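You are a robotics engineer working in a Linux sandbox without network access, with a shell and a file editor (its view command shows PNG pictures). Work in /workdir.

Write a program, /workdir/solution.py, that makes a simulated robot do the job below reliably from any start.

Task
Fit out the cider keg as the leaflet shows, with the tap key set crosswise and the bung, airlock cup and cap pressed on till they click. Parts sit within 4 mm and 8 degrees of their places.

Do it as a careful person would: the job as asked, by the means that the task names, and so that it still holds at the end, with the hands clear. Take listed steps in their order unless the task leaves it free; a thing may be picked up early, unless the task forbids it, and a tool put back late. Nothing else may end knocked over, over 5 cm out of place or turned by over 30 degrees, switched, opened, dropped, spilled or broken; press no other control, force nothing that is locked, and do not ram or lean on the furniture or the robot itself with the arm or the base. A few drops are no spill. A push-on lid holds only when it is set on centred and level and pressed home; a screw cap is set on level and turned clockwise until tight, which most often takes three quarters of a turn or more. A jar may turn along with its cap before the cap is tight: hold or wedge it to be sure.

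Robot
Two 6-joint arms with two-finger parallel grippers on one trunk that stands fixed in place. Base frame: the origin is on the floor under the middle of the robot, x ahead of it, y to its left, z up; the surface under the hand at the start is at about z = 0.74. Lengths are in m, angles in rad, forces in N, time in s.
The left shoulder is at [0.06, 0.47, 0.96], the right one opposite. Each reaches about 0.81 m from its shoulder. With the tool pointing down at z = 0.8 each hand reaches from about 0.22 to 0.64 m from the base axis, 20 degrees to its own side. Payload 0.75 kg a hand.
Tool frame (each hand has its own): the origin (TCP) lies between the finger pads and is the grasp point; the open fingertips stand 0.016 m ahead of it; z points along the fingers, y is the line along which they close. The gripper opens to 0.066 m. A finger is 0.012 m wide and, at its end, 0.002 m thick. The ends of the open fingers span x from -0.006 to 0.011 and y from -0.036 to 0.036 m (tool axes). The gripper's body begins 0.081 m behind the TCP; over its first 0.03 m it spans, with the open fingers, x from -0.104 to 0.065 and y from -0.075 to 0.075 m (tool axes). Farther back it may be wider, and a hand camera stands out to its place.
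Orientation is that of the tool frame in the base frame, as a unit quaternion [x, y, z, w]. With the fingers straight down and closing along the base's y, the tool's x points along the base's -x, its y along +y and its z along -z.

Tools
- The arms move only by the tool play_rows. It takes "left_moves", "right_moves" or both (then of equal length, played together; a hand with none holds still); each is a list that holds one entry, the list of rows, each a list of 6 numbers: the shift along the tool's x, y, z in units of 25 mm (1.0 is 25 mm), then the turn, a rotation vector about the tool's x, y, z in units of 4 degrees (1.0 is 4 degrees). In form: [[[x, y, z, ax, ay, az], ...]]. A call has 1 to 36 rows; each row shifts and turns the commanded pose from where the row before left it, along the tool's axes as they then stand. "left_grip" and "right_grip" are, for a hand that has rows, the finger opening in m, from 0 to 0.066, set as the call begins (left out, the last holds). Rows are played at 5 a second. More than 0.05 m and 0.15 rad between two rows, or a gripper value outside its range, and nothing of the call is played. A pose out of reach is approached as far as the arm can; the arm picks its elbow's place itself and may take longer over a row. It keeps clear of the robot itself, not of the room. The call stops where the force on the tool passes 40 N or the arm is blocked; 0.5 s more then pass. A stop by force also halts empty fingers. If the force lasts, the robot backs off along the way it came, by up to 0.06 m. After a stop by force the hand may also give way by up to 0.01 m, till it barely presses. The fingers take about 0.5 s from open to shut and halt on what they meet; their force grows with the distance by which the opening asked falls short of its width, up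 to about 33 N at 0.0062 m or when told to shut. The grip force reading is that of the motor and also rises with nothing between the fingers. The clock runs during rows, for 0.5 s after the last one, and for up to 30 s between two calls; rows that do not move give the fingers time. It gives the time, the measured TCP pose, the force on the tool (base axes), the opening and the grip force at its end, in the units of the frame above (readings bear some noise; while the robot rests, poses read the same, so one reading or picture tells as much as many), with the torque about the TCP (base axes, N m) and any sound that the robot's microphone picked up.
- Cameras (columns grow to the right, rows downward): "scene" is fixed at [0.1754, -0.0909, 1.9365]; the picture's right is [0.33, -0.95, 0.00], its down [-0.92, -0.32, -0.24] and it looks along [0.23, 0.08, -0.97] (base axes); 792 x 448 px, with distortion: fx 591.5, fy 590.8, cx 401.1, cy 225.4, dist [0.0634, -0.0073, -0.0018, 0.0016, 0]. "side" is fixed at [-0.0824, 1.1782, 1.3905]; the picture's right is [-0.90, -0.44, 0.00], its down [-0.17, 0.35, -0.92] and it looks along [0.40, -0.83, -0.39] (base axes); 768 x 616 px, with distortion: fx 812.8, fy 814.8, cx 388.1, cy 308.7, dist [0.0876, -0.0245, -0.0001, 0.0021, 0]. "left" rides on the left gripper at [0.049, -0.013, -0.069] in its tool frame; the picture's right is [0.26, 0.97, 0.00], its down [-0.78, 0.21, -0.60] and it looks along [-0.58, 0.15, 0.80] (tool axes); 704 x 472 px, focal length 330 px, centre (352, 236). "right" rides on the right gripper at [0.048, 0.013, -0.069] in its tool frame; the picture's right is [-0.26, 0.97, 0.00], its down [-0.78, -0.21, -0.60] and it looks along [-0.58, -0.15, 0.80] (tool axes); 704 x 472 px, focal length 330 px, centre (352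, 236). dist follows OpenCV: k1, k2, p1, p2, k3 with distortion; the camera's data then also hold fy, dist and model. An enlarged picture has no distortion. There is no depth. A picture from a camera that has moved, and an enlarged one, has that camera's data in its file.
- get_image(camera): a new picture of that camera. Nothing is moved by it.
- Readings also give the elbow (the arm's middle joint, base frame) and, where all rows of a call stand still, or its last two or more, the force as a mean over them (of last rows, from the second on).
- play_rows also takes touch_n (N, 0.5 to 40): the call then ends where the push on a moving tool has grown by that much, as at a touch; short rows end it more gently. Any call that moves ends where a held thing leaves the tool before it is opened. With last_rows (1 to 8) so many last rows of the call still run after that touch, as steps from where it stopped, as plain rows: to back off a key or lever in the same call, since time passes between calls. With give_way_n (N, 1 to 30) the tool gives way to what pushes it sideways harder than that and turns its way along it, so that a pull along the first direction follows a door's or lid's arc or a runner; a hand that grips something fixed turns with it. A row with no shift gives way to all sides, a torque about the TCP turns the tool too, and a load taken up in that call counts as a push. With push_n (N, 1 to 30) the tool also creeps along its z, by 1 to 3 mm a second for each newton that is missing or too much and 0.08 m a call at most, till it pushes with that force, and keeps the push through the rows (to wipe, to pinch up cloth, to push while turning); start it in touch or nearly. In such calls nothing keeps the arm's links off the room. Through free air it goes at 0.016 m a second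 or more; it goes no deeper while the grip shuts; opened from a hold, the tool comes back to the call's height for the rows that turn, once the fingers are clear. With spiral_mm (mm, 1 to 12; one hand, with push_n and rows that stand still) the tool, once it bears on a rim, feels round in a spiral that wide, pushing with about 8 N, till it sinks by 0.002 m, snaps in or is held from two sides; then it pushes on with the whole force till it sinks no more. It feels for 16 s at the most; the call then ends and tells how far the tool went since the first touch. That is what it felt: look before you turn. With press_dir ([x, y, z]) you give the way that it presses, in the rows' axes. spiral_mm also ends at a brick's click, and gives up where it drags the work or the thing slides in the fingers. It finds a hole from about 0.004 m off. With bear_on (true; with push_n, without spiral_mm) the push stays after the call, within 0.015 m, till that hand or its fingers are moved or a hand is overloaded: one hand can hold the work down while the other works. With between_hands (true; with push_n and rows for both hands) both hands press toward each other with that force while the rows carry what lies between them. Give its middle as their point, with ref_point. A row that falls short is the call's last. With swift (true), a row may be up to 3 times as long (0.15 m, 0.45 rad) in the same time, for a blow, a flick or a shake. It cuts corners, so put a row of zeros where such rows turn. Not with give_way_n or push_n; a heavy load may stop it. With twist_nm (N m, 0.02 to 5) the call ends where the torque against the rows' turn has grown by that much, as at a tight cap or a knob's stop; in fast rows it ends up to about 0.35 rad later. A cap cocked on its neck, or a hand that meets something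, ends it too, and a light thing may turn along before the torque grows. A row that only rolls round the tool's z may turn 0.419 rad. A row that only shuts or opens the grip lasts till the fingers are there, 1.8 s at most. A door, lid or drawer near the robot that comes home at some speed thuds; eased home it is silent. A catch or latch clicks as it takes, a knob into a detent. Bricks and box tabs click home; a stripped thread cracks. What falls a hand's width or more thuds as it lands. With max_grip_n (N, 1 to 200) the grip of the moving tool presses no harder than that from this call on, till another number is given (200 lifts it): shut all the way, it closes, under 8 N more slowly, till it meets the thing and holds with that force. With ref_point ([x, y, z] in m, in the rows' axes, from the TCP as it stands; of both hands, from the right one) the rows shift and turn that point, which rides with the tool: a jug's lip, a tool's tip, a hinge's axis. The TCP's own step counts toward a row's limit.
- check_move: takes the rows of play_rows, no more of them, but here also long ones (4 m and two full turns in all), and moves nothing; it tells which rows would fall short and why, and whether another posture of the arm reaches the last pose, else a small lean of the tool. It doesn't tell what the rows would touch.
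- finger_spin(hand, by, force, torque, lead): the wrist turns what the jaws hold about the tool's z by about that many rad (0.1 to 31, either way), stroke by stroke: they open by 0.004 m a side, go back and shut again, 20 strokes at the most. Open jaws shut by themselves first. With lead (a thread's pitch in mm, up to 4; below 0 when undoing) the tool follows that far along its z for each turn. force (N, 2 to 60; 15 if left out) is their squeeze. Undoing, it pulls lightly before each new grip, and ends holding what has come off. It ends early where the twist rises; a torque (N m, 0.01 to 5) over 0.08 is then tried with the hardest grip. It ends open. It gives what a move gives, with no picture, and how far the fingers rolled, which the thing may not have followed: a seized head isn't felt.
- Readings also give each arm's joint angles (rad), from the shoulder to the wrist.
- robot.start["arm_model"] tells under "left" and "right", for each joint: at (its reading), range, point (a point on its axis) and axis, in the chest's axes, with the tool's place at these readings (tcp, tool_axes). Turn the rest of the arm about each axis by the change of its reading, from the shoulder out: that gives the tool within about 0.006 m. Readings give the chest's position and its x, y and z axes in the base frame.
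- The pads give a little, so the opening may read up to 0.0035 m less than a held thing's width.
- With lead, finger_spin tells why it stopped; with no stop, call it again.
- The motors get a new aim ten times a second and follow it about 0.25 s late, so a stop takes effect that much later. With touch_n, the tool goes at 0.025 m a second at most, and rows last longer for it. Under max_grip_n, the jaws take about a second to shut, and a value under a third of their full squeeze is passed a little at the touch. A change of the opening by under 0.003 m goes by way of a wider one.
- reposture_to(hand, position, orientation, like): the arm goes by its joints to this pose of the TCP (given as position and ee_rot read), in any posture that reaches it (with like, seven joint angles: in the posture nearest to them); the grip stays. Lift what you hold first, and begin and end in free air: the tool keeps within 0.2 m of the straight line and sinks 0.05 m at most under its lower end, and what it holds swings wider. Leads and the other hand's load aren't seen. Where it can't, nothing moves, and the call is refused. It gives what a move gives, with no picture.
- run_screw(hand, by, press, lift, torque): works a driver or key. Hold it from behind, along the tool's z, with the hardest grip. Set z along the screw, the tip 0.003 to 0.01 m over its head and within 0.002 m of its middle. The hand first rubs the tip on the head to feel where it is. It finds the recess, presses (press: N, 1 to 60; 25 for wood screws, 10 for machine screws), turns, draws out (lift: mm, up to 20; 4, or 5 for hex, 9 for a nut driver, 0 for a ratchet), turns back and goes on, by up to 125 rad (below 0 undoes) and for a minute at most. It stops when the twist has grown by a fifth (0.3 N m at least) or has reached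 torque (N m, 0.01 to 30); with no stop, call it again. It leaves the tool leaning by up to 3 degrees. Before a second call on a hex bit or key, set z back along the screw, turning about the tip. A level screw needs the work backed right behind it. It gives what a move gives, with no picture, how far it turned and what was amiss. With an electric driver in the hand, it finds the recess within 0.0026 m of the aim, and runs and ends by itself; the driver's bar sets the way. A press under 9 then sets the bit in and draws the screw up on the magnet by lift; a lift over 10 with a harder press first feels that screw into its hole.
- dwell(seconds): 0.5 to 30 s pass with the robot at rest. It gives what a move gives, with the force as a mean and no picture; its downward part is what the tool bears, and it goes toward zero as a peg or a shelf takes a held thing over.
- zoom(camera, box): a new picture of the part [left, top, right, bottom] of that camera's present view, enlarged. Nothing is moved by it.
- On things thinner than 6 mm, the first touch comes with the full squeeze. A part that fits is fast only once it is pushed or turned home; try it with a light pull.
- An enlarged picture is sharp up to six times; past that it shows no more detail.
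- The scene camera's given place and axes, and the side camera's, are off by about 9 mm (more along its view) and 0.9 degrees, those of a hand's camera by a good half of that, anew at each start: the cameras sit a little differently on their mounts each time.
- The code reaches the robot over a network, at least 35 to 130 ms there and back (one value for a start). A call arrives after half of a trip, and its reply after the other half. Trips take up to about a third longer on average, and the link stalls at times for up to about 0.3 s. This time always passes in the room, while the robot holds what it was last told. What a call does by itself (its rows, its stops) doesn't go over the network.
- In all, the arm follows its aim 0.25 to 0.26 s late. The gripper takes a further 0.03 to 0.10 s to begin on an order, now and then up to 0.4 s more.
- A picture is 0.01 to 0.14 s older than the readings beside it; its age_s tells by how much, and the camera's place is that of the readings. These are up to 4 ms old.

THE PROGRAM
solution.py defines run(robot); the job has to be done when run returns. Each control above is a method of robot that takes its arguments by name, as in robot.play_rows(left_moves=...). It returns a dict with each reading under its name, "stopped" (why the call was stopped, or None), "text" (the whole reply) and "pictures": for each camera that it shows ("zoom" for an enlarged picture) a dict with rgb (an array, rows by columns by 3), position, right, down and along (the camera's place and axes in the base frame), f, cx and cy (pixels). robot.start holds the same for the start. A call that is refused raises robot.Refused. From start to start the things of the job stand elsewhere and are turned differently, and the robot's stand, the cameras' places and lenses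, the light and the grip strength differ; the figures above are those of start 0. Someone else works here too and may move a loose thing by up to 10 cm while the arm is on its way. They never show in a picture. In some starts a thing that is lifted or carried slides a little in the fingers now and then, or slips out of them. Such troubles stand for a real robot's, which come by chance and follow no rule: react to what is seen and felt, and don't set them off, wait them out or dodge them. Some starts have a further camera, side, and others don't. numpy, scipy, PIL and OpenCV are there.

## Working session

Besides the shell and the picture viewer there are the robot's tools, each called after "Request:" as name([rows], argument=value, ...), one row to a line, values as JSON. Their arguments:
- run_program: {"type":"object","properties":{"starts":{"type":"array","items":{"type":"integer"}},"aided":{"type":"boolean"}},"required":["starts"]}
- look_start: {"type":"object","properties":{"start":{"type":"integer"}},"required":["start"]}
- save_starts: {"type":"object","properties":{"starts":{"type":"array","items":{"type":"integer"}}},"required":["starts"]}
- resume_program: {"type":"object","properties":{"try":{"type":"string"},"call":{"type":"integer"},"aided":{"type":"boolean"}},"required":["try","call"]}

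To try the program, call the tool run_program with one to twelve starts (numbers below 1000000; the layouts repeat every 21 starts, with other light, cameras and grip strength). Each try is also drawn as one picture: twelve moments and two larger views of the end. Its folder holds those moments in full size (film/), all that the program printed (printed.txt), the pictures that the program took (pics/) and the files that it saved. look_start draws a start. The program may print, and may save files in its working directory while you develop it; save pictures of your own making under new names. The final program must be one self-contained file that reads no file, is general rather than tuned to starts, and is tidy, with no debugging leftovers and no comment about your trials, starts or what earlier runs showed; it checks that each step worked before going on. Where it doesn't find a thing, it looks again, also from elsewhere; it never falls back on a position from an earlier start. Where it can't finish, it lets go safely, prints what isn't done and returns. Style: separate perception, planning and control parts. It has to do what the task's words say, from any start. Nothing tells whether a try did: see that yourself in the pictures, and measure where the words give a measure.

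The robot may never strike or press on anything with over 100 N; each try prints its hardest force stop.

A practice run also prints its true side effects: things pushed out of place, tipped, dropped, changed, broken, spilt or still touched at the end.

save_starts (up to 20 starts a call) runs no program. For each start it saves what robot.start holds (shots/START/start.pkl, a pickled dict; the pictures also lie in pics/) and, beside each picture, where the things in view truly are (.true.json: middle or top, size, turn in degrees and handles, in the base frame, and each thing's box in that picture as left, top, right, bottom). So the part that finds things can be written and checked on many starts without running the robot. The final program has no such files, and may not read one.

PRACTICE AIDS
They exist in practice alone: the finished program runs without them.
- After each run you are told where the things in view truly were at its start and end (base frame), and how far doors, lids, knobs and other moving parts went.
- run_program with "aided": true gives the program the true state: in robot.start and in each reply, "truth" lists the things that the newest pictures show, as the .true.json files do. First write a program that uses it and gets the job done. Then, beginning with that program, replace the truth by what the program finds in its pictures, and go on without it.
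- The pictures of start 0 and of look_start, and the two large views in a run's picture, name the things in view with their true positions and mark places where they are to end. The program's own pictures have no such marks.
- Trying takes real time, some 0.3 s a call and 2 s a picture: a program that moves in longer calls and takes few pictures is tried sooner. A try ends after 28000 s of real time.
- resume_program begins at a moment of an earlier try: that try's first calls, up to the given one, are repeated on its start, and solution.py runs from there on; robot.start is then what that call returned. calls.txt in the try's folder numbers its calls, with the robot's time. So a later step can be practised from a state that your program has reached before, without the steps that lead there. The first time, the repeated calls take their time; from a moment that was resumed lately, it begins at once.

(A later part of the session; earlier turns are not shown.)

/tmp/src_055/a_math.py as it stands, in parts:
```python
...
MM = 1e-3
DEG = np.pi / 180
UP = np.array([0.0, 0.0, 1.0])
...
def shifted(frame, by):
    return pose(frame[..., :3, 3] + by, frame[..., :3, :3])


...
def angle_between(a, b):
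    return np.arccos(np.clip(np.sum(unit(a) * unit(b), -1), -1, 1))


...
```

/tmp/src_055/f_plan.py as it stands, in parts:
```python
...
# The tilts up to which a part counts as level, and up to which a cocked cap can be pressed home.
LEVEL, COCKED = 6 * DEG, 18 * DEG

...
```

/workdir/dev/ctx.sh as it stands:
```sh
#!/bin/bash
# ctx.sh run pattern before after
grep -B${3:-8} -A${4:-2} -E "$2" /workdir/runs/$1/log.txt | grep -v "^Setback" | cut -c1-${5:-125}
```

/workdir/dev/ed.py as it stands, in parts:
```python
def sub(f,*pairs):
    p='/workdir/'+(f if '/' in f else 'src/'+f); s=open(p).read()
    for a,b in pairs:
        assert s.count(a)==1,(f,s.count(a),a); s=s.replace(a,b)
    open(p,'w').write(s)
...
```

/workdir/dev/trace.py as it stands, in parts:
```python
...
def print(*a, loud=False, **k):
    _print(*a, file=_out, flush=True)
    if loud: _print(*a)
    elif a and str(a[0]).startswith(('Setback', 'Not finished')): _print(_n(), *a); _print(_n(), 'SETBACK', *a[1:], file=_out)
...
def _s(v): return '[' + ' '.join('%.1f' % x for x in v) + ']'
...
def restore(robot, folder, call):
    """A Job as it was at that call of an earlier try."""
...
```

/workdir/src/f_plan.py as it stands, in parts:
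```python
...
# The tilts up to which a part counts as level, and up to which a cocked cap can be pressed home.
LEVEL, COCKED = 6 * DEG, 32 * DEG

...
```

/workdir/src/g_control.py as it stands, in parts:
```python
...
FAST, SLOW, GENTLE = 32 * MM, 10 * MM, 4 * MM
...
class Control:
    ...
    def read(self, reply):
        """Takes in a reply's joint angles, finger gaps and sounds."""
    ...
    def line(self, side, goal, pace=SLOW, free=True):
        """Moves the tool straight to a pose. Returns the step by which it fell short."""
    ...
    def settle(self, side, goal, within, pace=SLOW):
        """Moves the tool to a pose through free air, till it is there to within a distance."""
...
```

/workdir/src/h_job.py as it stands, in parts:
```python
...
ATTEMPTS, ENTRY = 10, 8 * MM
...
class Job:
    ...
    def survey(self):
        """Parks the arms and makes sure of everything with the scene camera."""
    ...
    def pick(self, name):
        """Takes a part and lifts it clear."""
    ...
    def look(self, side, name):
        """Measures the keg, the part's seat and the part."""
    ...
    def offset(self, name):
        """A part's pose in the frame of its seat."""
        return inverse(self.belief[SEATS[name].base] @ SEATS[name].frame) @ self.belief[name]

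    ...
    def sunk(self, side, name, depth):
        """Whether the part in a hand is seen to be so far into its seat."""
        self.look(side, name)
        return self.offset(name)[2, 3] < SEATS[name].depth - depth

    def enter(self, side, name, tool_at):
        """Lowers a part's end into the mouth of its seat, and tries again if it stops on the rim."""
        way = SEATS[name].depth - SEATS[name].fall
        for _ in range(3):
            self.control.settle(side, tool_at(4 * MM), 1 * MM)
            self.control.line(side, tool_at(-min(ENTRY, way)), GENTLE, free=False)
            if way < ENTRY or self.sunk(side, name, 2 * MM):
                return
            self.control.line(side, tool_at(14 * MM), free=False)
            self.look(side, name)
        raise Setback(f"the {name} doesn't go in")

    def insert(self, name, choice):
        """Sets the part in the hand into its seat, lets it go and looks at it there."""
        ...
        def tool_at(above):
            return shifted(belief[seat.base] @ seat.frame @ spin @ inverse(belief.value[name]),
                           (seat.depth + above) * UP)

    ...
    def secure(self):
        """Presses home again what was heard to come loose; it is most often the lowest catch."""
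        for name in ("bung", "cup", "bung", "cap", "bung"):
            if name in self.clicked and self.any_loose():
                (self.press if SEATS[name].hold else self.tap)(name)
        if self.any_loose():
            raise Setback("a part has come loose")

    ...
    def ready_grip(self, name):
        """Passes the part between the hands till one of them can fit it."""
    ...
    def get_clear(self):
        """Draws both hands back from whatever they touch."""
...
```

```bash
cd /workdir; grep -vE "see ./(keg|leaf|tall|low|key|therm|bung|bell|cup)" runs/058_start211/log.txt | grep -v "^Setback" | cut -c1-135 | grep -vE "see l/cap 0.[0-4]" | head -150
```

```text
#0 t=606 GET_CLEAR
   #1 grip l 66 -> 66.0 F0
   #2 grip r 66 -> 64.6 F0
#2 t=608 SURVEY
   #3 move l 446mm short[-3.6 0.0 -0.5][0.1 0.3 0.2] F[7.0 5.3 3.5]
   #4 move r 678mm short[-1.5 1.4 0.8][-0.3 -0.0 -0.2] F[7.4 -5.7 3.0]
#11 t=619 INSPECT cap
#11 t=619 WATCH left cap
   #12 move l 442mm short[-0.8 -0.6 -0.9][-0.1 -0.2 -0.2] F[-0.2 1.5 3.1]
      watch True dist 256 el 25 az 131
   #14 see l/cap 0.55 n143 d[-0.9 -1.2 0.5][-0.7 -9.1 3.6] sd[1.9 1.9 4.0]
   #14 see l/cap 0.83 n146 d[0.9 -1.1 0.5][-4.8 -13.1 -0.8] sd[1.9 1.9 4.0]
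   #14 see l/cap 0.57 n141 d[-0.9 1.9 0.8][-5.5 -9.0 -3.9] sd[1.9 1.9 4.0]
   #14 see l/cap 0.67 n152 d[0.7 -2.4 0.6][3.9 -6.3 8.4] sd[1.9 1.9 4.0]
   #14 see l/cap 0.89 n146 d[1.0 -1.1 0.5][-1.4 -0.7 -1.6] sd[1.9 1.9 4.0]
   #14 see l/cap 0.55 n141 d[0.1 1.5 0.6][-5.8 1.7 -8.8] sd[1.9 1.9 4.0]
   #14 see l/cap 0.89 n146 d[1.0 -1.1 0.5][-1.4 -0.7 -1.6] sd[1.9 1.9 4.0]
   #15 move l 443mm short[-0.7 0.7 2.5][0.2 -0.1 0.2] F[3.0 0.1 -3.5]
#18 t=634 SEARCH_BY_HAND
#18 t=634 FIT cap
#18 t=634 PRESS bung
   #19 grip l 58 -> 57.8 F0
   #20 move l 553mm short[-0.3 -0.3 -1.0][0.1 -0.2 -0.2] F[-6.1 10.0 -4.4]
      bung in seat: [-0.0 0.1 0.3] tilt [-0.0 0.1] sd [0.1 0.1 0.2]
   #22 move l 55mm short[0.2 -0.3 1.1][-0.2 -0.3 0.3] F[0.3 -2.2 3.3]
      bung in seat: [-0.0 0.1 0.3] tilt [-0.0 0.1] sd [0.1 0.1 0.2]
   #24 move l 34mm short[0.1 -1.0 3.0][-0.3 -0.3 -0.1] F[-1.7 0.9 3.0]
      bung in seat: [-0.0 0.1 0.3] tilt [-0.0 0.1] sd [0.1 0.1 0.2]
   #26 move l 17mm short[0.6 -0.1 1.5][-0.1 -0.0 -0.3] F[-6.4 9.0 0.0]
   #27 grip l 0 -> 34.0 F31
   #28 TEXT heard: snap
     #28 push[-1.7 -23.8 -80.1] F[1.4 -1.8 16.4] lead[0.0 37.1 12.2 27.4 6.8 2.2]
   #28 push l push moved[-0.1 -0.1 -0.1][0.0 0.0 -0.1] F[1.4 -1.8 16.4] lead[0.0 37.1 12.2 27.4 6.8 2.2]
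   #29 push l relax moved[-0.2 0.0 0.1][-0.0 0.1 0.1] F[-3.1 6.9 -9.1] lead[0.0 0.0 1.0 -2.0 -2.0 0.0]
   #30 grip l 58 -> 57.8 F0
   #31 move l 55mm short[1.2 0.6 0.7][0.1 -0.1 0.0] F[0.5 0.7 -6.4]
#31 t=654 TAP cap
   #32 move l 568mm short[1.7 -0.8 0.6][0.2 0.3 -0.0] F[1.2 -0.5 -4.8]
   #33 grip l 0 -> 0.0 F24
   #34 move l 566mm short[-0.4 -1.1 -1.0][-0.3 0.0 -0.1] F[-8.4 9.1 -5.7]
   #35 see l/cap 0.77 n152 d[-1.5 0.2 -0.4][0.2 0.1 -0.4] sd[0.8 0.9 0.9]
   #36 see s/cap 0.53 n16 d[-0.4 0.7 -0.0][0.1 0.0 -0.0] sd[0.6 0.6 0.7]
      cap in seat: [-1.1 1.3 4.3] tilt [-11.4 22.2] sd [0.4 0.3 0.5]
   #37 move l 26mm short[-0.8 0.0 1.0][0.0 0.1 -0.1] F[13.9 -13.9 8.0]
   #38 see l/cap 0.77 n153 d[-0.1 -0.0 -0.6][-0.1 0.1 0.0] sd[0.5 0.5 0.7]
      cap in seat: [-1.2 1.4 4.1] tilt [-11.4 22.2] sd [0.3 0.3 0.4]
   #39 move l 34mm short[0.1 1.3 0.4][0.1 0.0 0.5] F[10.5 -10.2 4.5]
   #40 see l/cap 0.76 n122 d[-0.1 -0.3 -0.3][-0.3 0.2 0.3] sd[0.5 0.5 0.6]
      cap in seat: [-1.3 1.6 4.0] tilt [-11.2 22.2] sd [0.3 0.3 0.4]
   #41 move l 20mm short[-1.0 0.1 -0.0][-0.0 0.2 -0.1] F[11.8 -11.7 4.0]
   #42 move l 1mm short[0.3 0.7 1.0][0.3 -0.1 -0.1] F[11.3 -11.8 4.9]
   #43 move l 1mm short[-0.0 -0.4 0.7][-0.1 0.0 0.1] F[-0.7 2.0 -4.4]
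     #44 tap[0.4 13.2 3.2] F[-2.6 2.6 0.8] lead[0.0 20.6 0.0 2.0 4.0 2.0]
     #45 tap[-0.4 15.1 10.9] F[3.2 -2.6 -4.2] lead[0.0 -27.4 2.0 2.0 -3.0 2.0]
   #46 move l 6mm short[-0.3 -0.1 -0.0][0.0 0.1 0.2] F[-6.9 6.9 -1.5]
     #47 tap[0.5 12.9 3.9] F[-2.4 2.1 -0.2] lead[0.0 21.9 0.0 0.0 0.0 0.0]
     #48 tap[-0.1 16.3 14.4] F[8.8 -8.5 2.6] lead[0.0 -18.4 -4.0 0.0 2.0 0.0]
   #49 move l 10mm short[0.5 -0.3 0.5][0.0 0.0 0.2] F[-11.3 10.3 -5.0]
     #50 tap[0.7 11.8 3.0] F[-6.5 5.7 -2.2] lead[0.0 18.9 1.0 0.0 0.0 0.0]
     #51 tap[-0.1 14.3 12.8] F[-0.6 0.4 -5.7] lead[-2.0 -25.4 3.0 4.0 -7.0 -9.0]
   #52 move l 8mm short[0.4 0.1 -3.6][0.2 0.3 -0.3] F[-5.1 4.8 -0.1]
     #53 tap[1.0 12.8 4.9] F[0.7 -1.8 3.5] lead[0.0 23.6 0.0 0.0 -1.0 2.0]
   #54 TEXT heard: pop
     #54 tap[1.2 16.5 13.2] F[0.1 0.1 -4.9] lead[-1.0 -37.4 14.0 2.0 -12.0 0.0]
   #55 move l 9mm short[-0.4 -0.7 0.6][0.1 -0.1 -0.0] F[1.9 -2.5 3.9]
     #56 tap[-0.2 11.5 2.0] F[-10.0 8.9 -4.1] lead[0.0 17.7 0.0 0.0 -2.0 0.0]
     #57 tap[-0.4 16.9 10.0] F[1.4 -3.2 -2.5] lead[2.0 -37.4 18.0 0.0 -12.0 2.0]
   #58 move l 25mm short[-0.5 0.6 1.3][-0.3 -0.2 0.0] F[-11.4 10.8 -7.2]
#58 SETBACK the cap doesn't click
#58 t=698 GET_CLEAR
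   #59 grip l 9 -> 8.2 F0
   #60 grip r 66 -> 64.6 F0
#60 t=699 SURVEY
   #61 move l 563mm short[0.0 0.4 0.1][-0.1 -0.1 0.2] F[6.9 4.8 3.8]
#68 t=706 INSPECT cap
#68 t=706 WATCH left cap
   #69 move l 435mm short[-2.3 -3.5 -0.3][-0.2 -0.3 -0.3] F[-1.6 5.7 -10.9]
      watch True dist 415 el 43 az 141
   #71 see l/cap 0.74 n128 d[-0.2 -0.9 -0.7][-2.4 -17.9 5.6] sd[1.9 1.9 4.0]
   #71 see l/cap 0.80 n128 d[0.3 -0.0 -0.8][-6.0 -15.7 -0.9] sd[1.9 1.9 4.0]
   #71 see l/cap 0.71 n129 d[0.4 1.0 -0.9][-10.1 -16.1 -7.7] sd[1.9 1.9 4.0]
   #71 see l/cap 0.71 n126 d[-0.4 -2.5 1.5][0.5 -9.2 8.3] sd[1.9 1.9 4.0]
   #71 see l/cap 0.92 n128 d[0.3 0.0 -0.7][-2.4 -3.4 -1.9] sd[1.9 1.9 4.0]
   #71 see l/cap 0.87 n128 d[0.4 1.0 -0.8][-10.4 -3.6 -13.9] sd[1.9 1.9 4.0]
   #71 see l/cap 0.92 n128 d[0.4 0.3 -0.7][-1.4 -3.0 -0.6] sd[1.9 1.9 4.0]
   #71 see l/cap 0.92 n128 d[0.3 0.0 -0.7][-2.4 -3.4 -1.9] sd[1.9 1.9 4.1]
   #72 move l 432mm short[0.4 2.9 0.4][0.3 0.4 0.1] F[6.5 3.7 4.6]
#75 t=720 SEARCH_BY_HAND
#75 t=720 FIT cap
#75 t=720 INSPECT cap
#75 t=720 WATCH left cap
   #76 move l 385mm short[-0.3 -1.1 0.3][-0.0 -0.1 -0.1] F[6.1 -3.0 4.5]
      watch True dist 308 el 31 az 116
   #78 see l/cap 0.90 n104 d[-0.6 -1.2 -0.1][4.2 -7.2 9.9] sd[1.9 1.9 4.0]
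   #78 see l/cap 0.90 n103 d[0.1 -0.5 -0.3][-2.6 -3.2 -2.0] sd[1.9 1.9 4.0]
   #78 see l/cap 0.58 n99 d[0.3 1.7 -1.3][-5.6 -1.3 -7.3] sd[1.9 1.9 4.0]
   #78 see l/cap 0.56 n44 d[-2.0 -3.5 6.4][1.6 -3.7 -1.7] sd[1.9 1.9 4.0]
   #78 see l/cap 0.90 n103 d[-0.2 -0.5 0.3][-0.3 0.2 -0.5] sd[1.9 1.9 4.0]
   #78 see l/cap 0.90 n103 d[-0.2 -0.5 0.3][-0.3 0.2 -0.5] sd[1.9 1.9 4.1]
   #79 move l 387mm short[-1.0 1.9 1.2][0.1 0.0 0.2] F[-3.6 -3.9 -4.1]
#79 t=735 PRESS bung
   #80 grip l 58 -> 58.1 F0
   #81 move l 551mm short[0.1 -1.6 0.7][-0.1 0.0 -0.1] F[-4.7 8.9 -2.3]
      bung in seat: [-0.0 0.1 0.3] tilt [-0.0 0.1] sd [0.1 0.1 0.2]
   #83 move l 53mm short[-0.5 1.6 -0.7][0.1 -0.2 0.1] F[-0.4 -1.4 3.6]
      bung in seat: [-0.0 0.1 0.3] tilt [-0.0 0.1] sd [0.1 0.1 0.2]
   #85 move l 34mm short[-0.2 -0.1 0.4][-0.2 -0.1 0.1] F[0.4 -1.1 3.5]
      bung in seat: [-0.0 0.1 0.3] tilt [-0.1 0.1] sd [0.1 0.1 0.2]
   #87 move l 18mm short[-0.2 -1.6 2.2][-0.4 -0.3 -0.3] F[-6.1 7.1 0.2]
   #88 move l 3mm short[-0.1 -0.5 1.8][-0.4 -0.1 -0.1] F[4.6 -5.9 -2.0]
   #89 TEXT heard: snap
   #89 grip l 0 -> 34.0 F30
   #90 push l relax moved[0.1 -0.4 0.1][0.0 -0.1 -0.3] F[0.5 -4.4 2.9] lead[0.0 0.0 0.0 0.0 2.0 4.0]
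   #91 grip l 58 -> 58.1 F0
   #92 move l 55mm short[0.4 0.9 0.3][0.2 -0.0 0.1] F[0.9 0.1 -6.0]
#92 t=755 PICK cap
   #94 move l 568mm short[4.6 -0.6 1.7][0.3 0.3 0.1] F[-4.8 -4.8 -5.0]
#94 t=764 GRASP cap R x0 z17 w42 p40 o64 c0.3
   #95 grip r 64 -> 64.6 F0
   #96 move r 647mm short[-1.5 -0.9 1.6][0.2 0.1 0.2] F[-4.0 -8.2 -1.5]
   #97 see r/cap 0.88 n139 d[-0.4 1.4 -1.3][0.8 0.4 0.7] sd[0.9 1.0 1.2]
   #98 move r 53mm short[1.7 1.5 1.1][0.2 -0.3 0.2] F[-5.5 -10.6 -2.6]
   #99 see r/cap 0.90 n138 d[-0.0 0.2 0.4][0.2 0.0 0.1] sd[0.6 0.6 0.6]
   #100 move r 36mm short[1.6 0.6 0.8][0.2 -0.2 0.2] F[-6.6 -12.4 -2.4]
   #101 see r/cap 0.90 n134 d[0.0 -0.0 0.0][0.0 0.0 0.0] sd[0.5 0.5 0.5]
   #102 move r 20mm short[-0.0 0.3 0.2][0.0 0.0 -0.4] F[-7.2 -12.6 -1.4]
   #103 grip r 0 -> 40.5 F31
   #104 TEXT heard: pop
   #104 move r 53mm short[0.4 0.2 -5.4][-0.6 0.1 -0.3] F[-4.4 -5.8 -5.3]
   #105 see r/cap 0.85 n109 d[0.2 0.4 0.2][-0.0 0.1 -0.1] sd[0.7 1.3 1.0]
#105 t=780 INSERT cap o64 c0.1
   #106 move r 32mm short[-0.5 -0.2 1.5][0.2 -0.0 0.4] F[-9.3 -15.8 -7.7]
   #107 see r/cap 0.93 n110 d[0.1 0.1 -0.0][0.1 0.0 0.0] sd[1.3 1.8 2.0]
   #108 see s/cap 0.18 n6 d[0.1 -1.0 -0.1][0.1 0.0 -0.0] sd[0.7 0.6 0.8]
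      cap in seat: [0.2 0.6 86.2] tilt [0.1 -0.1] sd [0.7 0.6 0.6]
   #109 move r 23mm short[-2.0 -0.1 0.2][-0.0 -0.1 0.1] F[10.6 17.6 5.1]
   #110 see r/cap 0.93 n110 d[0.0 -0.1 -0.0][0.0 -0.0 -0.0] sd[1.3 1.8 2.0]
      cap in seat: [0.7 0.2 62.2] tilt [0.0 -0.1] sd [0.5 0.5 0.4]
   #111 move r 34mm short[-1.9 1.8 0.9][0.1 0.1 0.3] F[9.8 16.6 2.8]
   #112 see r/cap 0.90 n110 d[-0.0 -0.0 0.0][0.0 0.0 -0.0] sd[1.3 1.8 2.0]
      cap in seat: [-0.6 -1.0 26.8] tilt [0.1 0.0] sd [0.4 0.4 0.4]
   #113 move r 4mm short[0.2 -0.6 -1.9][-0.2 0.1 -0.1] F[3.7 6.3 4.2]
   #114 move r 2mm short[1.2 -0.3 0.9][-0.1 -0.2 -0.1] F[-0.2 2.9 3.1]
   #115 move r 2mm short[-0.5 0.5 0.6][0.2 0.0 0.3] F[-7.6 -13.8 -4.8]
#115 t=791 WATCH left cap
   #116 move l 441mm short[-2.9 -3.2 3.0][-0.3 -0.1 -0.4] F[-11.1 4.8 -6.3]
      watch True dist 260 el 34 az 92
   #117 see r/cap 0.90 n110 d[-0.0 -0.0 0.0][-0.0 0.0 -0.0] sd[1.3 1.8 2.0]
   #118 see l/cap 0.82 n60 d[-0.6 -0.6 0.2][-0.2 0.3 -0.0] sd[0.6 0.6 0.6]
      cap in seat: [-0.4 0.1 22.0] tilt [0.4 0.1] sd [0.3 0.4 0.3]
```

```bash
cd /workdir; cat > /tmp/e4.py <<'EOF'
exec(open('/workdir/dev/ed.py').read())
sub('f_plan.py',("6 * DEG, 32 * DEG","6 * DEG, 18 * DEG"))
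EOF
python /tmp/e4.py; cat > dev/x11.py <<'EOF'


# practice only: how far off centre the cap may be let go
def _x(robot):
    J = restore(robot, *_FROM); rng = np.random.default_rng(_SEED)
    def enter(side, name, tool_at):
        a = rng.uniform(0, 6.28); off = _OFFS.pop(0) * MM * np.array([np.cos(a), np.sin(a), 0])
        J.control.settle(side, shifted(tool_at(4 * MM), off), 1 * MM)
        J.control.line(side, shifted(tool_at(-2 * MM), off), GENTLE, free=False)
        J.look(side, name); o = J.offset(name)
        print('before', _s(o[:3, 3] / MM), 'aside %.1f' % (np.hypot(*o[:2, 3]) / MM), 'F', _s(J.control.reply[side + '_contact_force']), 'pops', J.control.pops, loud=True)
    J.enter = enter
    while _OFFS:
        try: J.insert('cap', J.ready_grip('cap'))
        except Setback as e: print('  setback', e, loud=True); J.get_clear(); J.survey()
        o = J.offset('cap'); print('   after', _s(o[:3, 3] / MM), 'tilt %.0f' % (angle_between(o[:3, 2], UP) / DEG), 'pops', J.control.pops, loud=True)
        if _OFFS: J.secure(); J.pick('cap')
_run = _x
_FROM, _SEED, _OFFS = ('056_start211', 446), 1, [1, 1.5, 1.5, 1.5, 2, 2, 2, 2, 2.5, 2.5, 2.5, 3]
EOF
dev/build.sh dev/x11.py
```

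```text
2600 solution.py
```

Request:
resume_program(try="056_start211", call=446)

```text
start 211: the program ran to its end; ended at 582 s after 0 calls; force stops 0; side effects: ck lid is still touched; picture: runs/059_start211/film.png
truly, at the start (base frame, m): oak keg middle [0.389, 0.052, 0.831], turned -133.0 degrees; tap key middle [0.619, 0.217, 0.811], turned -115.0 degrees; dial thermometer middle [0.656, 0.155, 0.778], turned 153.0 degrees; airlock bell middle [0.573, -0.348, 0.763], turned 146.0 degrees; bored bung middle [0.393, 0.358, 0.755], turned 50.0 degrees; airlock cup middle [0.626, 0.025, 0.779], turned -132.0 degrees; airlock cap middle [0.457, -0.339, 0.753], turned -56.0 degrees; low fitting block middle [0.54, -0.2, 0.754], turned -90.0 degrees
truly, at the end (base frame, m): oak keg middle [0.389, 0.052, 0.831], turned -133.0 degrees; tap key middle [0.311, -0.032, 0.815], turned -42.0 degrees; dial thermometer middle [0.444, 0.11, 0.901], turned -158.0 degrees; airlock bell middle [0.406, 0.073, 0.973], turned -106.0 degrees; bored bung middle [0.408, 0.072, 0.918], turned -106.0 degrees; airlock cup middle [0.408, 0.072, 0.951], turned -84.0 degrees; airlock cap middle [0.453, -0.34, 0.796], turned -56.0 degrees; low fitting block middle [0.54, -0.2, 0.754], turned -90.0 degrees; leaflet middle [0.742, -0.241, 0.873], turned -100.0 degrees
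#0 ', 'refusal')))
        ^^^^^^^^^^^^^^^^^^^^^^^^^^^^^^^^^^^^^^^^^^^^^^^^^^^^^^^^^^^^^^^^^^^^^^^^^^^^
AttributeError: Can't get local object '_x.<locals>.enter'

real 1 s cpu 1 s calls 0 pics 0
```

```bash
cd /workdir; sed -i 's/    def enter(side, name, tool_at):/    def enter(self, side, name, tool_at):/; s/    J.enter = enter/    Job.enter = enter/' dev/x11.py; cat dev/x11.py; grep -n "LEVEL, COCKED" src/f_plan.py; dev/build.sh dev/x11.py
```

```text
# practice only: how far off centre the cap may be let go
def _x(robot):
    J = restore(robot, *_FROM); rng = np.random.default_rng(_SEED)
    def enter(self, side, name, tool_at):
        a = rng.uniform(0, 6.28); off = _OFFS.pop(0) * MM * np.array([np.cos(a), np.sin(a), 0])
        J.control.settle(side, shifted(tool_at(4 * MM), off), 1 * MM)
        J.control.line(side, shifted(tool_at(-2 * MM), off), GENTLE, free=False)
        J.look(side, name); o = J.offset(name)
        print('before', _s(o[:3, 3] / MM), 'aside %.1f' % (np.hypot(*o[:2, 3]) / MM), 'F', _s(J.control.reply[side + '_contact_force']), 'pops', J.control.pops, loud=True)
    Job.enter = enter
    while _OFFS:
        try: J.insert('cap', J.ready_grip('cap'))
        except Setback as e: print('  setback', e, loud=True); J.get_clear(); J.survey()
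        o = J.offset('cap'); print('   after', _s(o[:3, 3] / MM), 'tilt %.0f' % (angle_between(o[:3, 2], UP) / DEG), 'pops', J.control.pops, loud=True)
        if _OFFS: J.secure(); J.pick('cap')
_run = _x
_FROM, _SEED, _OFFS = ('056_start211', 446), 1, [1, 1.5, 1.5, 1.5, 2, 2, 2, 2, 2.5, 2.5, 2.5, 3]
89:LEVEL, COCKED = 6 * DEG, 18 * DEG
2600 solution.py
```

Request:
resume_program(try="056_start211", call=446)

```text
start 211: the program ran to its end; ended at 1432 s after 643 calls; force stops 0; side effects: none; picture: runs/060_start211/film.png
truly, at the start (base frame, m): oak keg middle [0.389, 0.052, 0.831], turned -133.0 degrees; tap key middle [0.619, 0.217, 0.811], turned -115.0 degrees; dial thermometer middle [0.656, 0.155, 0.778], turned 153.0 degrees; airlock bell middle [0.573, -0.348, 0.763], turned 146.0 degrees; bored bung middle [0.393, 0.358, 0.755], turned 50.0 degrees; airlock cup middle [0.626, 0.025, 0.779], turned -132.0 degrees; airlock cap middle [0.457, -0.339, 0.753], turned -56.0 degrees; low fitting block middle [0.54, -0.2, 0.754], turned -90.0 degrees
truly, at the end (base frame, m): oak keg middle [0.389, 0.052, 0.831], turned -133.0 degrees; tap key middle [0.311, -0.032, 0.815], turned -43.0 degrees; dial thermometer middle [0.444, 0.109, 0.901], turned -158.0 degrees; airlock bell middle [0.409, 0.07, 0.973], turned -116.0 degrees; bored bung middle [0.408, 0.072, 0.918], turned -110.0 degrees; airlock cup middle [0.408, 0.072, 0.951], turned -89.0 degrees; airlock cap middle [0.409, 0.072, 0.99], turned -89.0 degrees; low fitting block middle [0.54, -0.2, 0.754], turned -90.0 degrees; tall fitting block middle [0.634, 0.246, 0.776], turned -114.0 degrees
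before [-0.5 2.2 7.7] aside 2.3 F [8.6 13.8 3.0] pops 2
   after [0.1 0.5 -3.6] tilt 2 pops 2
before [1.3 -2.3 6.3] aside 2.7 F [4.3 -4.5 9.3] pops 3
   after [0.3 -0.4 0.5] tilt 0 pops 3
before [2.3 0.1 7.7] aside 2.3 F [-0.8 0.2 5.5] pops 4
   after [0.4 -0.1 2.0] tilt 0 pops 4
before [0.9 -2.2 7.9] aside 2.3 F [-1.1 1.7 7.9] pops 5
   after [0.1 -0.1 1.1] tilt 0 pops 5
before [1.7 0.7 7.8] aside 1.8 F [4.0 -3.2 8.8] pops 6
   after [0.2 -0.1 1.2] tilt 0 pops 6
before [1.1 0.0 8.0] aside 1.1 F [3.2 -4.2 10.7] pops 7
   after [0.3 -0.2 2.3] tilt 0 pops 7
before [0.3 -2.7 7.3] aside 2.7 F [1.8 -1.6 10.9] pops 9
   after [0.2 0.0 1.3] tilt 0 pops 9
before [-0.0 0.8 6.7] aside 0.8 F [7.5 -7.7 3.2] pops 10
   after [0.1 -0.1 1.1] tilt 0 pops 10
before [0.9 0.5 7.0] aside 1.1 F [1.3 -3.7 5.9] pops 10
   after [0.1 -0.2 1.1] tilt 0 pops 10
before [3.2 -3.1 8.0] aside 4.5 F [2.9 -3.2 11.5] pops 11
  setback the cap is not where it was
   after [1.6 -2.2 4.0] tilt 32 pops 11
before [0.0 -2.7 8.0] aside 2.7 F [1.1 -1.0 8.2] pops 12
   after [0.0 -0.2 2.1] tilt 0 pops 12
before [-1.7 1.1 7.9] aside 2.1 F [-3.9 4.5 1.1] pops 12
   after [0.3 -0.2 1.2] tilt 0 pops 12
real 623 s cpu 43 s calls 643 pics 233
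```

```bash
cd /workdir; cat > /tmp/e5.py <<'EOF'
exec(open('/workdir/dev/ed.py').read())
sub('h_job.py',("""            if way < ENTRY or self.sunk(side, name, 2 * MM):
""","""            if self.sunk(side, name, 2 * MM) or way < ENTRY and np.hypot(*self.offset(name)[:2, 3]) < 1.8 * MM:
"""))
EOF
python /tmp/e5.py; sed -n '/INSERT cup/,/TAP cup/p' runs/056_start213/log.txt | grep -vE "see ./(keg|leaf|tall|low|key|therm|bell|cap)|^Setback" | cut -c1-130 | head -120
```

```text
#213 t=292 INSERT cup o58 c0.1
   #214 move r 319mm short[1.6 0.7 -2.4][-0.0 0.3 0.0] F[0.9 -0.2 -4.6]
   #215 see r/bung 0.00 n0 d[0.0 0.0 0.0][0.0 0.0 0.0] sd[0.9 0.9 0.9]
   #215 see r/cup 0.53 n171 d[-0.0 -0.0 -0.1][-0.0 0.1 -0.0] sd[2.4 3.0 2.0]
   #216 see s/bung 0.00 n0 d[0.0 0.0 0.0][0.0 0.0 0.0] sd[0.6 0.6 0.7]
   #216 see s/cup 0.00 n0 d[0.0 0.0 0.0][0.0 0.0 0.0] sd[0.8 0.7 0.9]
      cup in seat: [-0.1 -1.8 135.5] tilt [0.2 -0.2] sd [0.7 0.7 0.7]
   #217 move r 59mm short[-0.3 -1.4 -3.4][-0.6 0.2 -0.1] F[7.8 11.9 4.3]
   #218 see r/bung 0.00 n0 d[0.0 0.0 0.0][0.0 0.0 0.0] sd[0.6 0.6 0.7]
   #218 see r/cup 0.53 n171 d[-0.0 -0.0 -0.0][0.0 0.1 -0.0] sd[2.3 3.0 2.0]
   #219 see s/bung 0.00 n0 d[0.0 0.0 0.0][0.0 0.0 0.0] sd[0.6 0.6 0.7]
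   #219 see s/cup 0.00 n0 d[0.0 0.0 0.0][0.0 0.0 0.0] sd[0.7 0.7 0.8]
      cup in seat: [-2.8 -0.8 80.3] tilt [0.5 0.0] sd [0.6 0.5 0.6]
   #220 move r 38mm short[-0.7 0.7 -1.0][-0.2 -0.0 0.2] F[3.9 6.2 4.0]
   #221 see r/bung 0.72 n50 d[0.3 -0.0 0.2][-0.0 0.1 -0.0] sd[0.6 0.6 0.7]
   #221 see r/cup 0.55 n172 d[-0.0 -0.1 0.0][-0.1 -0.0 0.0] sd[2.4 3.0 2.0]
      cup in seat: [-0.6 -0.0 42.7] tilt [0.2 0.0] sd [0.5 0.4 0.5]
   #222 move r 6mm short[-0.5 0.3 3.4][0.2 -0.2 0.1] F[0.4 -0.9 2.2]
   #223 move r 3mm short[1.4 -0.5 2.5][0.3 -0.4 -0.0] F[2.0 3.5 -2.8]
   #224 move r 3mm short[-0.8 0.5 1.7][0.3 -0.2 -0.2] F[2.8 3.7 -2.5]
   #225 move r 2mm short[-0.1 0.1 -0.8][-0.2 0.1 -0.1] F[6.5 7.3 -0.5]
#225 t=305 WATCH left cup
   #226 move l 512mm short[-2.3 -1.5 1.1][-0.0 -0.0 -0.4] F[-8.6 7.4 -3.9]
      watch True dist 265 el 44 az 95
   #227 see r/bung 0.72 n60 d[0.3 0.1 0.4][-0.0 0.0 -0.0] sd[0.5 0.5 0.6]
   #227 see r/cup 0.56 n172 d[0.0 0.0 0.0][-0.0 -0.0 0.0] sd[2.3 3.0 2.0]
   #228 see l/bung 0.87 n105 d[-0.1 -0.2 0.0][0.0 -0.0 -0.0] sd[0.6 0.6 0.6]
   #228 see l/cup 0.66 n82 d[-0.5 -0.2 0.1][-0.2 0.1 0.0] sd[1.6 2.0 0.7]
      cup in seat: [-0.4 -1.4 38.3] tilt [-0.0 0.0] sd [0.4 0.4 0.3]
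#228 t=310 ENTER right cup
   #229 move r 12mm short[-1.4 -0.5 2.2][0.1 0.0 0.2] F[-2.0 -3.5 0.2]
   #230 move r 3mm short[0.8 -0.3 -1.1][-0.1 -0.2 -0.2] F[6.8 11.0 2.0]
   #231 move r 13mm short[-1.5 -1.7 -6.0][-0.5 0.6 0.3] F[1.4 2.5 10.4]
   #232 see r/bung 0.60 n80 d[-0.1 -0.5 -0.6][0.1 -0.0 -0.0] sd[0.5 0.5 0.5]
   #232 see r/cup 0.55 n170 d[-0.6 -0.9 0.1][-0.9 0.6 -0.0] sd[2.4 3.0 2.0]
   #233 see l/bung 0.70 n106 d[-0.0 -0.1 -0.2][0.1 0.0 0.0] sd[0.5 0.5 0.5]
   #233 see l/cup 0.72 n78 d[-0.7 -0.3 -0.5][-0.5 0.2 0.2] sd[1.6 2.0 0.6]
      cup in seat: [-1.2 0.3 18.8] tilt [-1.3 -0.0] sd [0.4 0.4 0.3]
   #234 move r 11mm short[-1.2 0.0 -8.5][-0.3 0.4 0.2] F[5.0 9.3 4.2]
   #235 see r/bung 0.62 n91 d[0.3 0.2 0.2][0.0 0.1 0.0] sd[0.5 0.5 0.5]
   #235 see r/cup 0.56 n167 d[-0.2 -0.4 0.0][-0.4 0.4 -0.2] sd[2.4 3.0 2.0]
   #236 see l/bung 0.73 n106 d[0.1 -0.0 -0.1][0.0 0.0 0.0] sd[0.5 0.5 0.5]
   #236 see l/cup 0.74 n81 d[-0.4 -0.5 -0.1][-0.5 0.3 0.1] sd[1.6 2.0 0.6]
      cup in seat: [-0.5 0.2 17.2] tilt [-0.6 0.1] sd [0.4 0.4 0.3]
#236 SETBACK the cup is stuck
#236 t=317 GET_CLEAR
   #237 grip l 66 -> 65.8 F0
   #238 move r 30mm short[-0.0 0.3 -0.4][0.0 0.0 0.0] F[-0.9 -0.3 -5.5]
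   #239 move r 30mm short[0.4 0.8 -1.4][-0.1 0.1 0.1] F[-1.1 -2.0 -5.7]
#239 t=322 SURVEY
   #240 move l 514mm short[-2.4 0.1 -0.6][0.1 0.2 -0.1] F[5.5 4.7 1.8]
   #241 move r 629mm short[1.2 -1.9 1.1][0.0 0.6 -0.1] F[5.3 -4.3 3.7]
#250 t=333 SEARCH_BY_HAND
#250 t=333 FIT cup
#250 t=333 INSERT cup o58 c0.1
   #251 move r 629mm short[-4.6 3.0 0.3][0.3 -0.5 0.7] F[-8.4 -11.5 -6.8]
   #252 see r/bung 0.00 n0 d[0.0 0.0 0.0][0.0 0.0 0.0] sd[0.9 0.9 0.8]
   #252 see r/cup 0.56 n171 d[0.2 0.3 0.1][0.4 -0.2 -0.0] sd[2.4 3.0 2.0]
   #253 see s/bung 0.00 n0 d[0.0 0.0 0.0][0.0 0.0 0.0] sd[0.6 0.6 0.6]
   #253 see s/cup 0.00 n0 d[0.0 0.0 0.0][0.0 0.0 0.0] sd[0.8 0.7 0.9]
      cup in seat: [0.2 3.5 132.7] tilt [0.1 0.4] sd [0.7 0.7 0.7]
   #254 move r 56mm short[1.5 -0.6 -3.3][-0.6 0.4 -0.2] F[7.6 12.5 4.1]
   #255 see r/bung 0.00 n0 d[0.0 0.0 0.0][0.0 0.0 0.0] sd[0.6 0.6 0.6]
   #255 see r/cup 0.54 n171 d[0.1 0.0 -0.0][0.0 0.0 -0.0] sd[2.3 3.0 2.0]
   #256 see s/bung 0.00 n0 d[0.0 0.0 0.0][0.0 0.0 0.0] sd[0.6 0.5 0.6]
   #256 see s/cup 0.00 n0 d[0.0 0.0 0.0][0.0 0.0 0.0] sd[0.7 0.7 0.8]
      cup in seat: [-1.7 -2.2 79.7] tilt [0.5 -0.2] sd [0.5 0.5 0.5]
   #257 move r 38mm short[1.2 0.3 1.8][0.0 0.1 -0.2] F[1.3 2.6 3.9]
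   #258 see r/bung 0.80 n46 d[0.1 0.1 0.0][0.0 0.0 0.0] sd[0.6 0.5 0.6]
   #258 see r/cup 0.57 n167 d[-0.1 -0.1 0.0][0.0 0.1 -0.0] sd[2.4 3.0 2.0]
      cup in seat: [0.2 -1.2 40.2] tilt [0.0 0.0] sd [0.4 0.4 0.4]
   #259 move r 3mm short[0.8 0.3 3.6][0.4 -0.6 -0.0] F[-2.2 -3.1 1.3]
   #260 move r 4mm short[0.4 -0.1 0.2][0.2 -0.0 0.0] F[3.0 5.4 -2.4]
#260 t=347 WATCH left cup
   #261 move l 481mm short[1.6 0.4 2.1][-0.3 -0.1 -0.0] F[-8.2 5.7 -3.8]
      watch True dist 285 el 36 az 92
   #262 see r/bung 0.79 n49 d[0.2 -0.1 0.3][-0.0 0.0 0.0] sd[0.5 0.5 0.5]
   #262 see r/cup 0.55 n171 d[0.1 0.1 -0.0][0.0 0.0 -0.0] sd[2.4 3.0 2.0]
   #263 see l/bung 0.89 n106 d[-0.0 -0.1 0.2][-0.0 0.0 -0.0] sd[0.6 0.6 0.6]
   #263 see l/cup 0.63 n91 d[-0.5 -0.4 0.1][-0.3 0.2 0.0] sd[1.6 2.0 0.7]
      cup in seat: [0.1 -0.8 38.7] tilt [-0.3 0.0] sd [0.4 0.5 0.3]
#263 t=352 ENTER right cup
   #264 move r 13mm short[0.9 -1.4 -3.4][-0.5 0.1 -0.1] F[2.9 5.0 2.9]
   #265 move r 4mm short[0.3 -0.6 -0.3][-0.1 0.1 0.2] F[1.0 3.0 3.7]
   #266 move r 12mm short[-0.6 -0.7 -3.8][-0.4 0.2 0.0] F[-2.0 0.9 7.1]
   #267 see r/bung 0.62 n80 d[-0.1 0.3 -0.1][-0.0 0.0 0.0] sd[0.5 0.5 0.5]
   #267 see r/cup 0.56 n168 d[-0.2 -0.5 0.0][-0.5 0.3 -0.0] sd[2.4 3.0 2.0]
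   #268 see l/bung 0.80 n106 d[0.1 -0.0 -0.1][0.0 0.0 0.0] sd[0.5 0.5 0.5]
   #268 see l/cup 0.70 n86 d[-0.1 -0.5 0.2][-0.4 0.3 -0.0] sd[1.6 2.0 0.6]
      cup in seat: [-0.9 0.2 17.8] tilt [-0.6 0.2] sd [0.4 0.5 0.3]
   #269 move r 10mm short[-1.7 -0.5 -8.2][-0.5 0.3 0.2] F[6.5 8.5 3.2]
   #270 see r/bung 0.62 n77 d[0.1 -0.2 -0.1][0.0 0.0 -0.0] sd[0.5 0.5 0.5]
   #270 see r/cup 0.53 n162 d[-1.3 -1.6 0.1][-1.7 1.3 -0.1] sd[2.4 3.0 2.0]
   #271 see l/bung 0.75 n106 d[-0.1 -0.1 0.0][0.0 -0.0 -0.0] sd[0.5 0.5 0.5]
   #271 see l/cup 0.70 n87 d[-0.6 -0.5 -0.1][-0.6 0.3 0.4] sd[1.5 2.0 0.6]
      cup in seat: [0.2 0.1 16.6] tilt [-2.1 0.8] sd [0.4 0.5 0.3]
#271 SETBACK the cup is stuck
#271 t=359 GET_CLEAR
   #272 grip l 66 -> 65.8 F0
   #273 move r 30mm short[-0.4 0.0 -1.0][-0.1 0.2 0.0] F[0.1 -0.7 -5.1]
   #274 move r 30mm short[-0.6 0.8 -2.0][-0.0 0.1 -0.0] F[-1.0 0.0 -6.1]
#274 t=363 SURVEY
   #275 move l 484mm short[-1.9 -0.5 2.7][0.3 0.2 0.3] F[6.0 4.2 3.7]
   #276 move r 631mm short[-2.5 0.6 -1.0][-0.2 0.4 -0.3] F[5.6 -3.5 3.0]
#285 t=374 SEARCH_BY_HAND
#285 t=374 FIT cup
#285 t=374 INSERT cup o58 c0.1
   #286 move r 630mm short[-0.5 -0.1 4.1][0.2 -0.3 0.1] F[-8.0 -10.6 -6.0]
   #287 see r/bung 0.00 n0 d[0.0 0.0 0.0][0.0 0.0 0.0] sd[0.9 0.8 0.8]
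   #287 see r/cup 0.54 n166 d[0.9 2.2 -0.5][2.0 -1.0 -0.1] sd[1.9 3.3 2.0]
   #288 see s/bung 0.00 n0 d[0.0 0.0 0.0][0.0 0.0 0.0] sd[0.6 0.6 0.6]
   #288 see s/cup 0.00 n0 d[0.0 0.0 0.0][0.0 0.0 0.0] sd[0.8 0.7 0.9]
      cup in seat: [-3.6 0.1 127.2] tilt [1.8 -0.0] sd [0.7 0.7 0.7]
   #289 move r 50mm short[-1.5 -1.2 0.7][-0.2 -0.0 -0.1] F[2.5 3.1 4.1]
   #290 see r/bung 0.00 n0 d[0.0 0.0 0.0][0.0 0.0 0.0] sd[0.6 0.6 0.6]
   #290 see r/cup 0.53 n157 d[-0.1 -0.0 0.0][0.0 -0.1 -0.0] sd[1.9 3.3 2.0]
   #291 see s/bung 0.00 n0 d[0.0 0.0 0.0][0.0 0.0 0.0] sd[0.5 0.5 0.6]
   #291 see s/cup 0.00 n0 d[0.0 0.0 0.0][0.0 0.0 0.0] sd[0.7 0.7 0.7]
      cup in seat: [-2.8 -0.5 76.3] tilt [0.2 0.1] sd [0.5 0.5 0.5]
   #292 move r 34mm short[-1.4 0.4 0.4][-0.3 0.1 0.2] F[2.1 2.0 4.6]
```

```bash
cd /workdir; dev/ctx.sh 056_start212 "SETBACK" 9 0; echo; dev/ctx.sh 056_start214 "SETBACK" 9 16
```

```text
   #10 search scene cap [366.9 -357.1 753.6] tilt 0
   #11 search scene bell [443.4 -298.2 763.2] tilt 1
   #12 search scene thermometer [461.2 416.2 778.3] tilt 180
   #13 search scene cup [576.1 -424.7 778.9] tilt 0
#13 t=9 CALIBRATE left
   fingers left True [-1.1 -1.7 -0.9][0.2 0.6 -0.1]
   #15 move l 657mm short[-1.9 0.4 -0.3][0.1 -0.1 -0.2] F[-5.2 9.2 -0.6]
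   #16 see l/keg 0.33 n182 d[32.3 -1.6 18.0][-1.0 -3.7 -0.7] sd[28.9 23.0 11.9]
#16 SETBACK the keg is not where it was
--
   #301 move r 358mm short[283.2 193.4 -155.3][-18.5 29.6 -24.7] F[1.5 0.9 -5.0]
   #302 see r/keg 0.00 n0 d[0.0 0.0 0.0][0.0 0.0 0.0] sd[1.2 1.2 1.0]
   #302 see r/cup 0.00 n0 d[0.0 0.0 0.0][0.0 0.0 0.0] sd[1.1 1.1 1.3]
   #302 see r/bell 0.90 n95 d[0.0 0.0 -0.1][-0.1 0.1 0.0] sd[1.3 2.6 2.3]
   #303 see s/keg 0.87 n185 d[-0.1 -0.1 0.2][0.0 -0.0 -0.0] sd[0.7 0.7 0.6]
   #303 see s/cup 0.75 n152 d[0.3 -0.0 0.1][-0.1 0.0 0.0] sd[0.7 0.6 0.9]
   #303 see s/bell 0.00 n0 d[0.0 0.0 0.0][0.0 0.0 0.0] sd[0.9 0.8 1.0]
      bell in seat: [-206.0 238.9 314.6] tilt [-25.7 19.8] sd [0.9 0.9 0.7]
#303 SETBACK the right arm doesn't reach

#359 t=474 GRASP cap R x0 z17 w42 p30 o64 c0.7
   #360 grip r 64 -> 64.3 F0
   #361 move r 475mm short[2.0 -0.4 1.2][0.1 -0.3 0.2] F[-0.4 -1.0 2.8]
   #362 see r/cap 0.45 n153 d[0.3 -0.0 0.8][-0.0 -0.2 0.2] sd[0.8 0.9 1.9]
   #363 see r/cap 0.53 n153 d[1.4 -0.3 0.1][0.3 -0.5 0.1] sd[3.0 3.2 2.3]
   #364 move r 56mm short[-1.4 -0.8 -0.6][-0.0 0.2 0.1] F[0.5 2.0 3.8]
   #365 see r/cap 0.43 n146 d[0.0 0.1 0.1][-0.0 -0.2 -0.1] sd[0.6 0.6 0.7]
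   #366 see r/cap 0.45 n146 d[0.2 0.2 0.5][0.0 -0.4 -0.5] sd[2.4 2.8 1.4]
#366 SETBACK the cap is not where it was
#366 t=483 GET_CLEAR
   #367 grip l 66 -> 66.0 F0
   #368 grip r 66 -> 64.3 F0
#368 t=485 SURVEY
   #369 move r 497mm short[-4.3 1.1 2.0][-0.2 -0.3 -0.4] F[0.2 0.6 -6.1]
   #371 see s/keg 0.93 n155 d[-0.0 -0.0 0.1][0.0 0.0 -0.0] sd[0.5 0.5 0.5]
   #372 see s/leaflet 0.89 n71 d[0.0 -0.0 0.2][-0.0 -0.1 0.0] sd[0.5 0.5 0.7]
   #373 see s/tall block 0.92 n109 d[-0.1 0.1 -0.2][0.0 0.0 -0.0] sd[0.4 0.5 0.6]
   #374 see s/low block 0.92 n117 d[0.0 -0.0 -0.1][0.0 0.0 0.0] sd[0.4 0.4 0.6]
   #375 see s/key 0.87 n89 d[-0.1 -0.1 -0.0][0.0 0.0 0.0] sd[0.5 0.5 0.7]
   #376 search scene cap [398.8 -230.5 754.1] tilt 4
   #377 see s/bell 0.87 n81 d[0.1 0.2 0.0][-0.0 -0.1 0.0] sd[0.5 0.5 0.7]
   #378 see s/thermometer 0.77 n92 d[-0.0 0.0 -0.0][-0.0 -0.0 0.0] sd[0.5 0.5 0.7]
#378 t=490 SEARCH_BY_HAND
#378 t=490 FIT cap
#378 t=490 PICK cap
```

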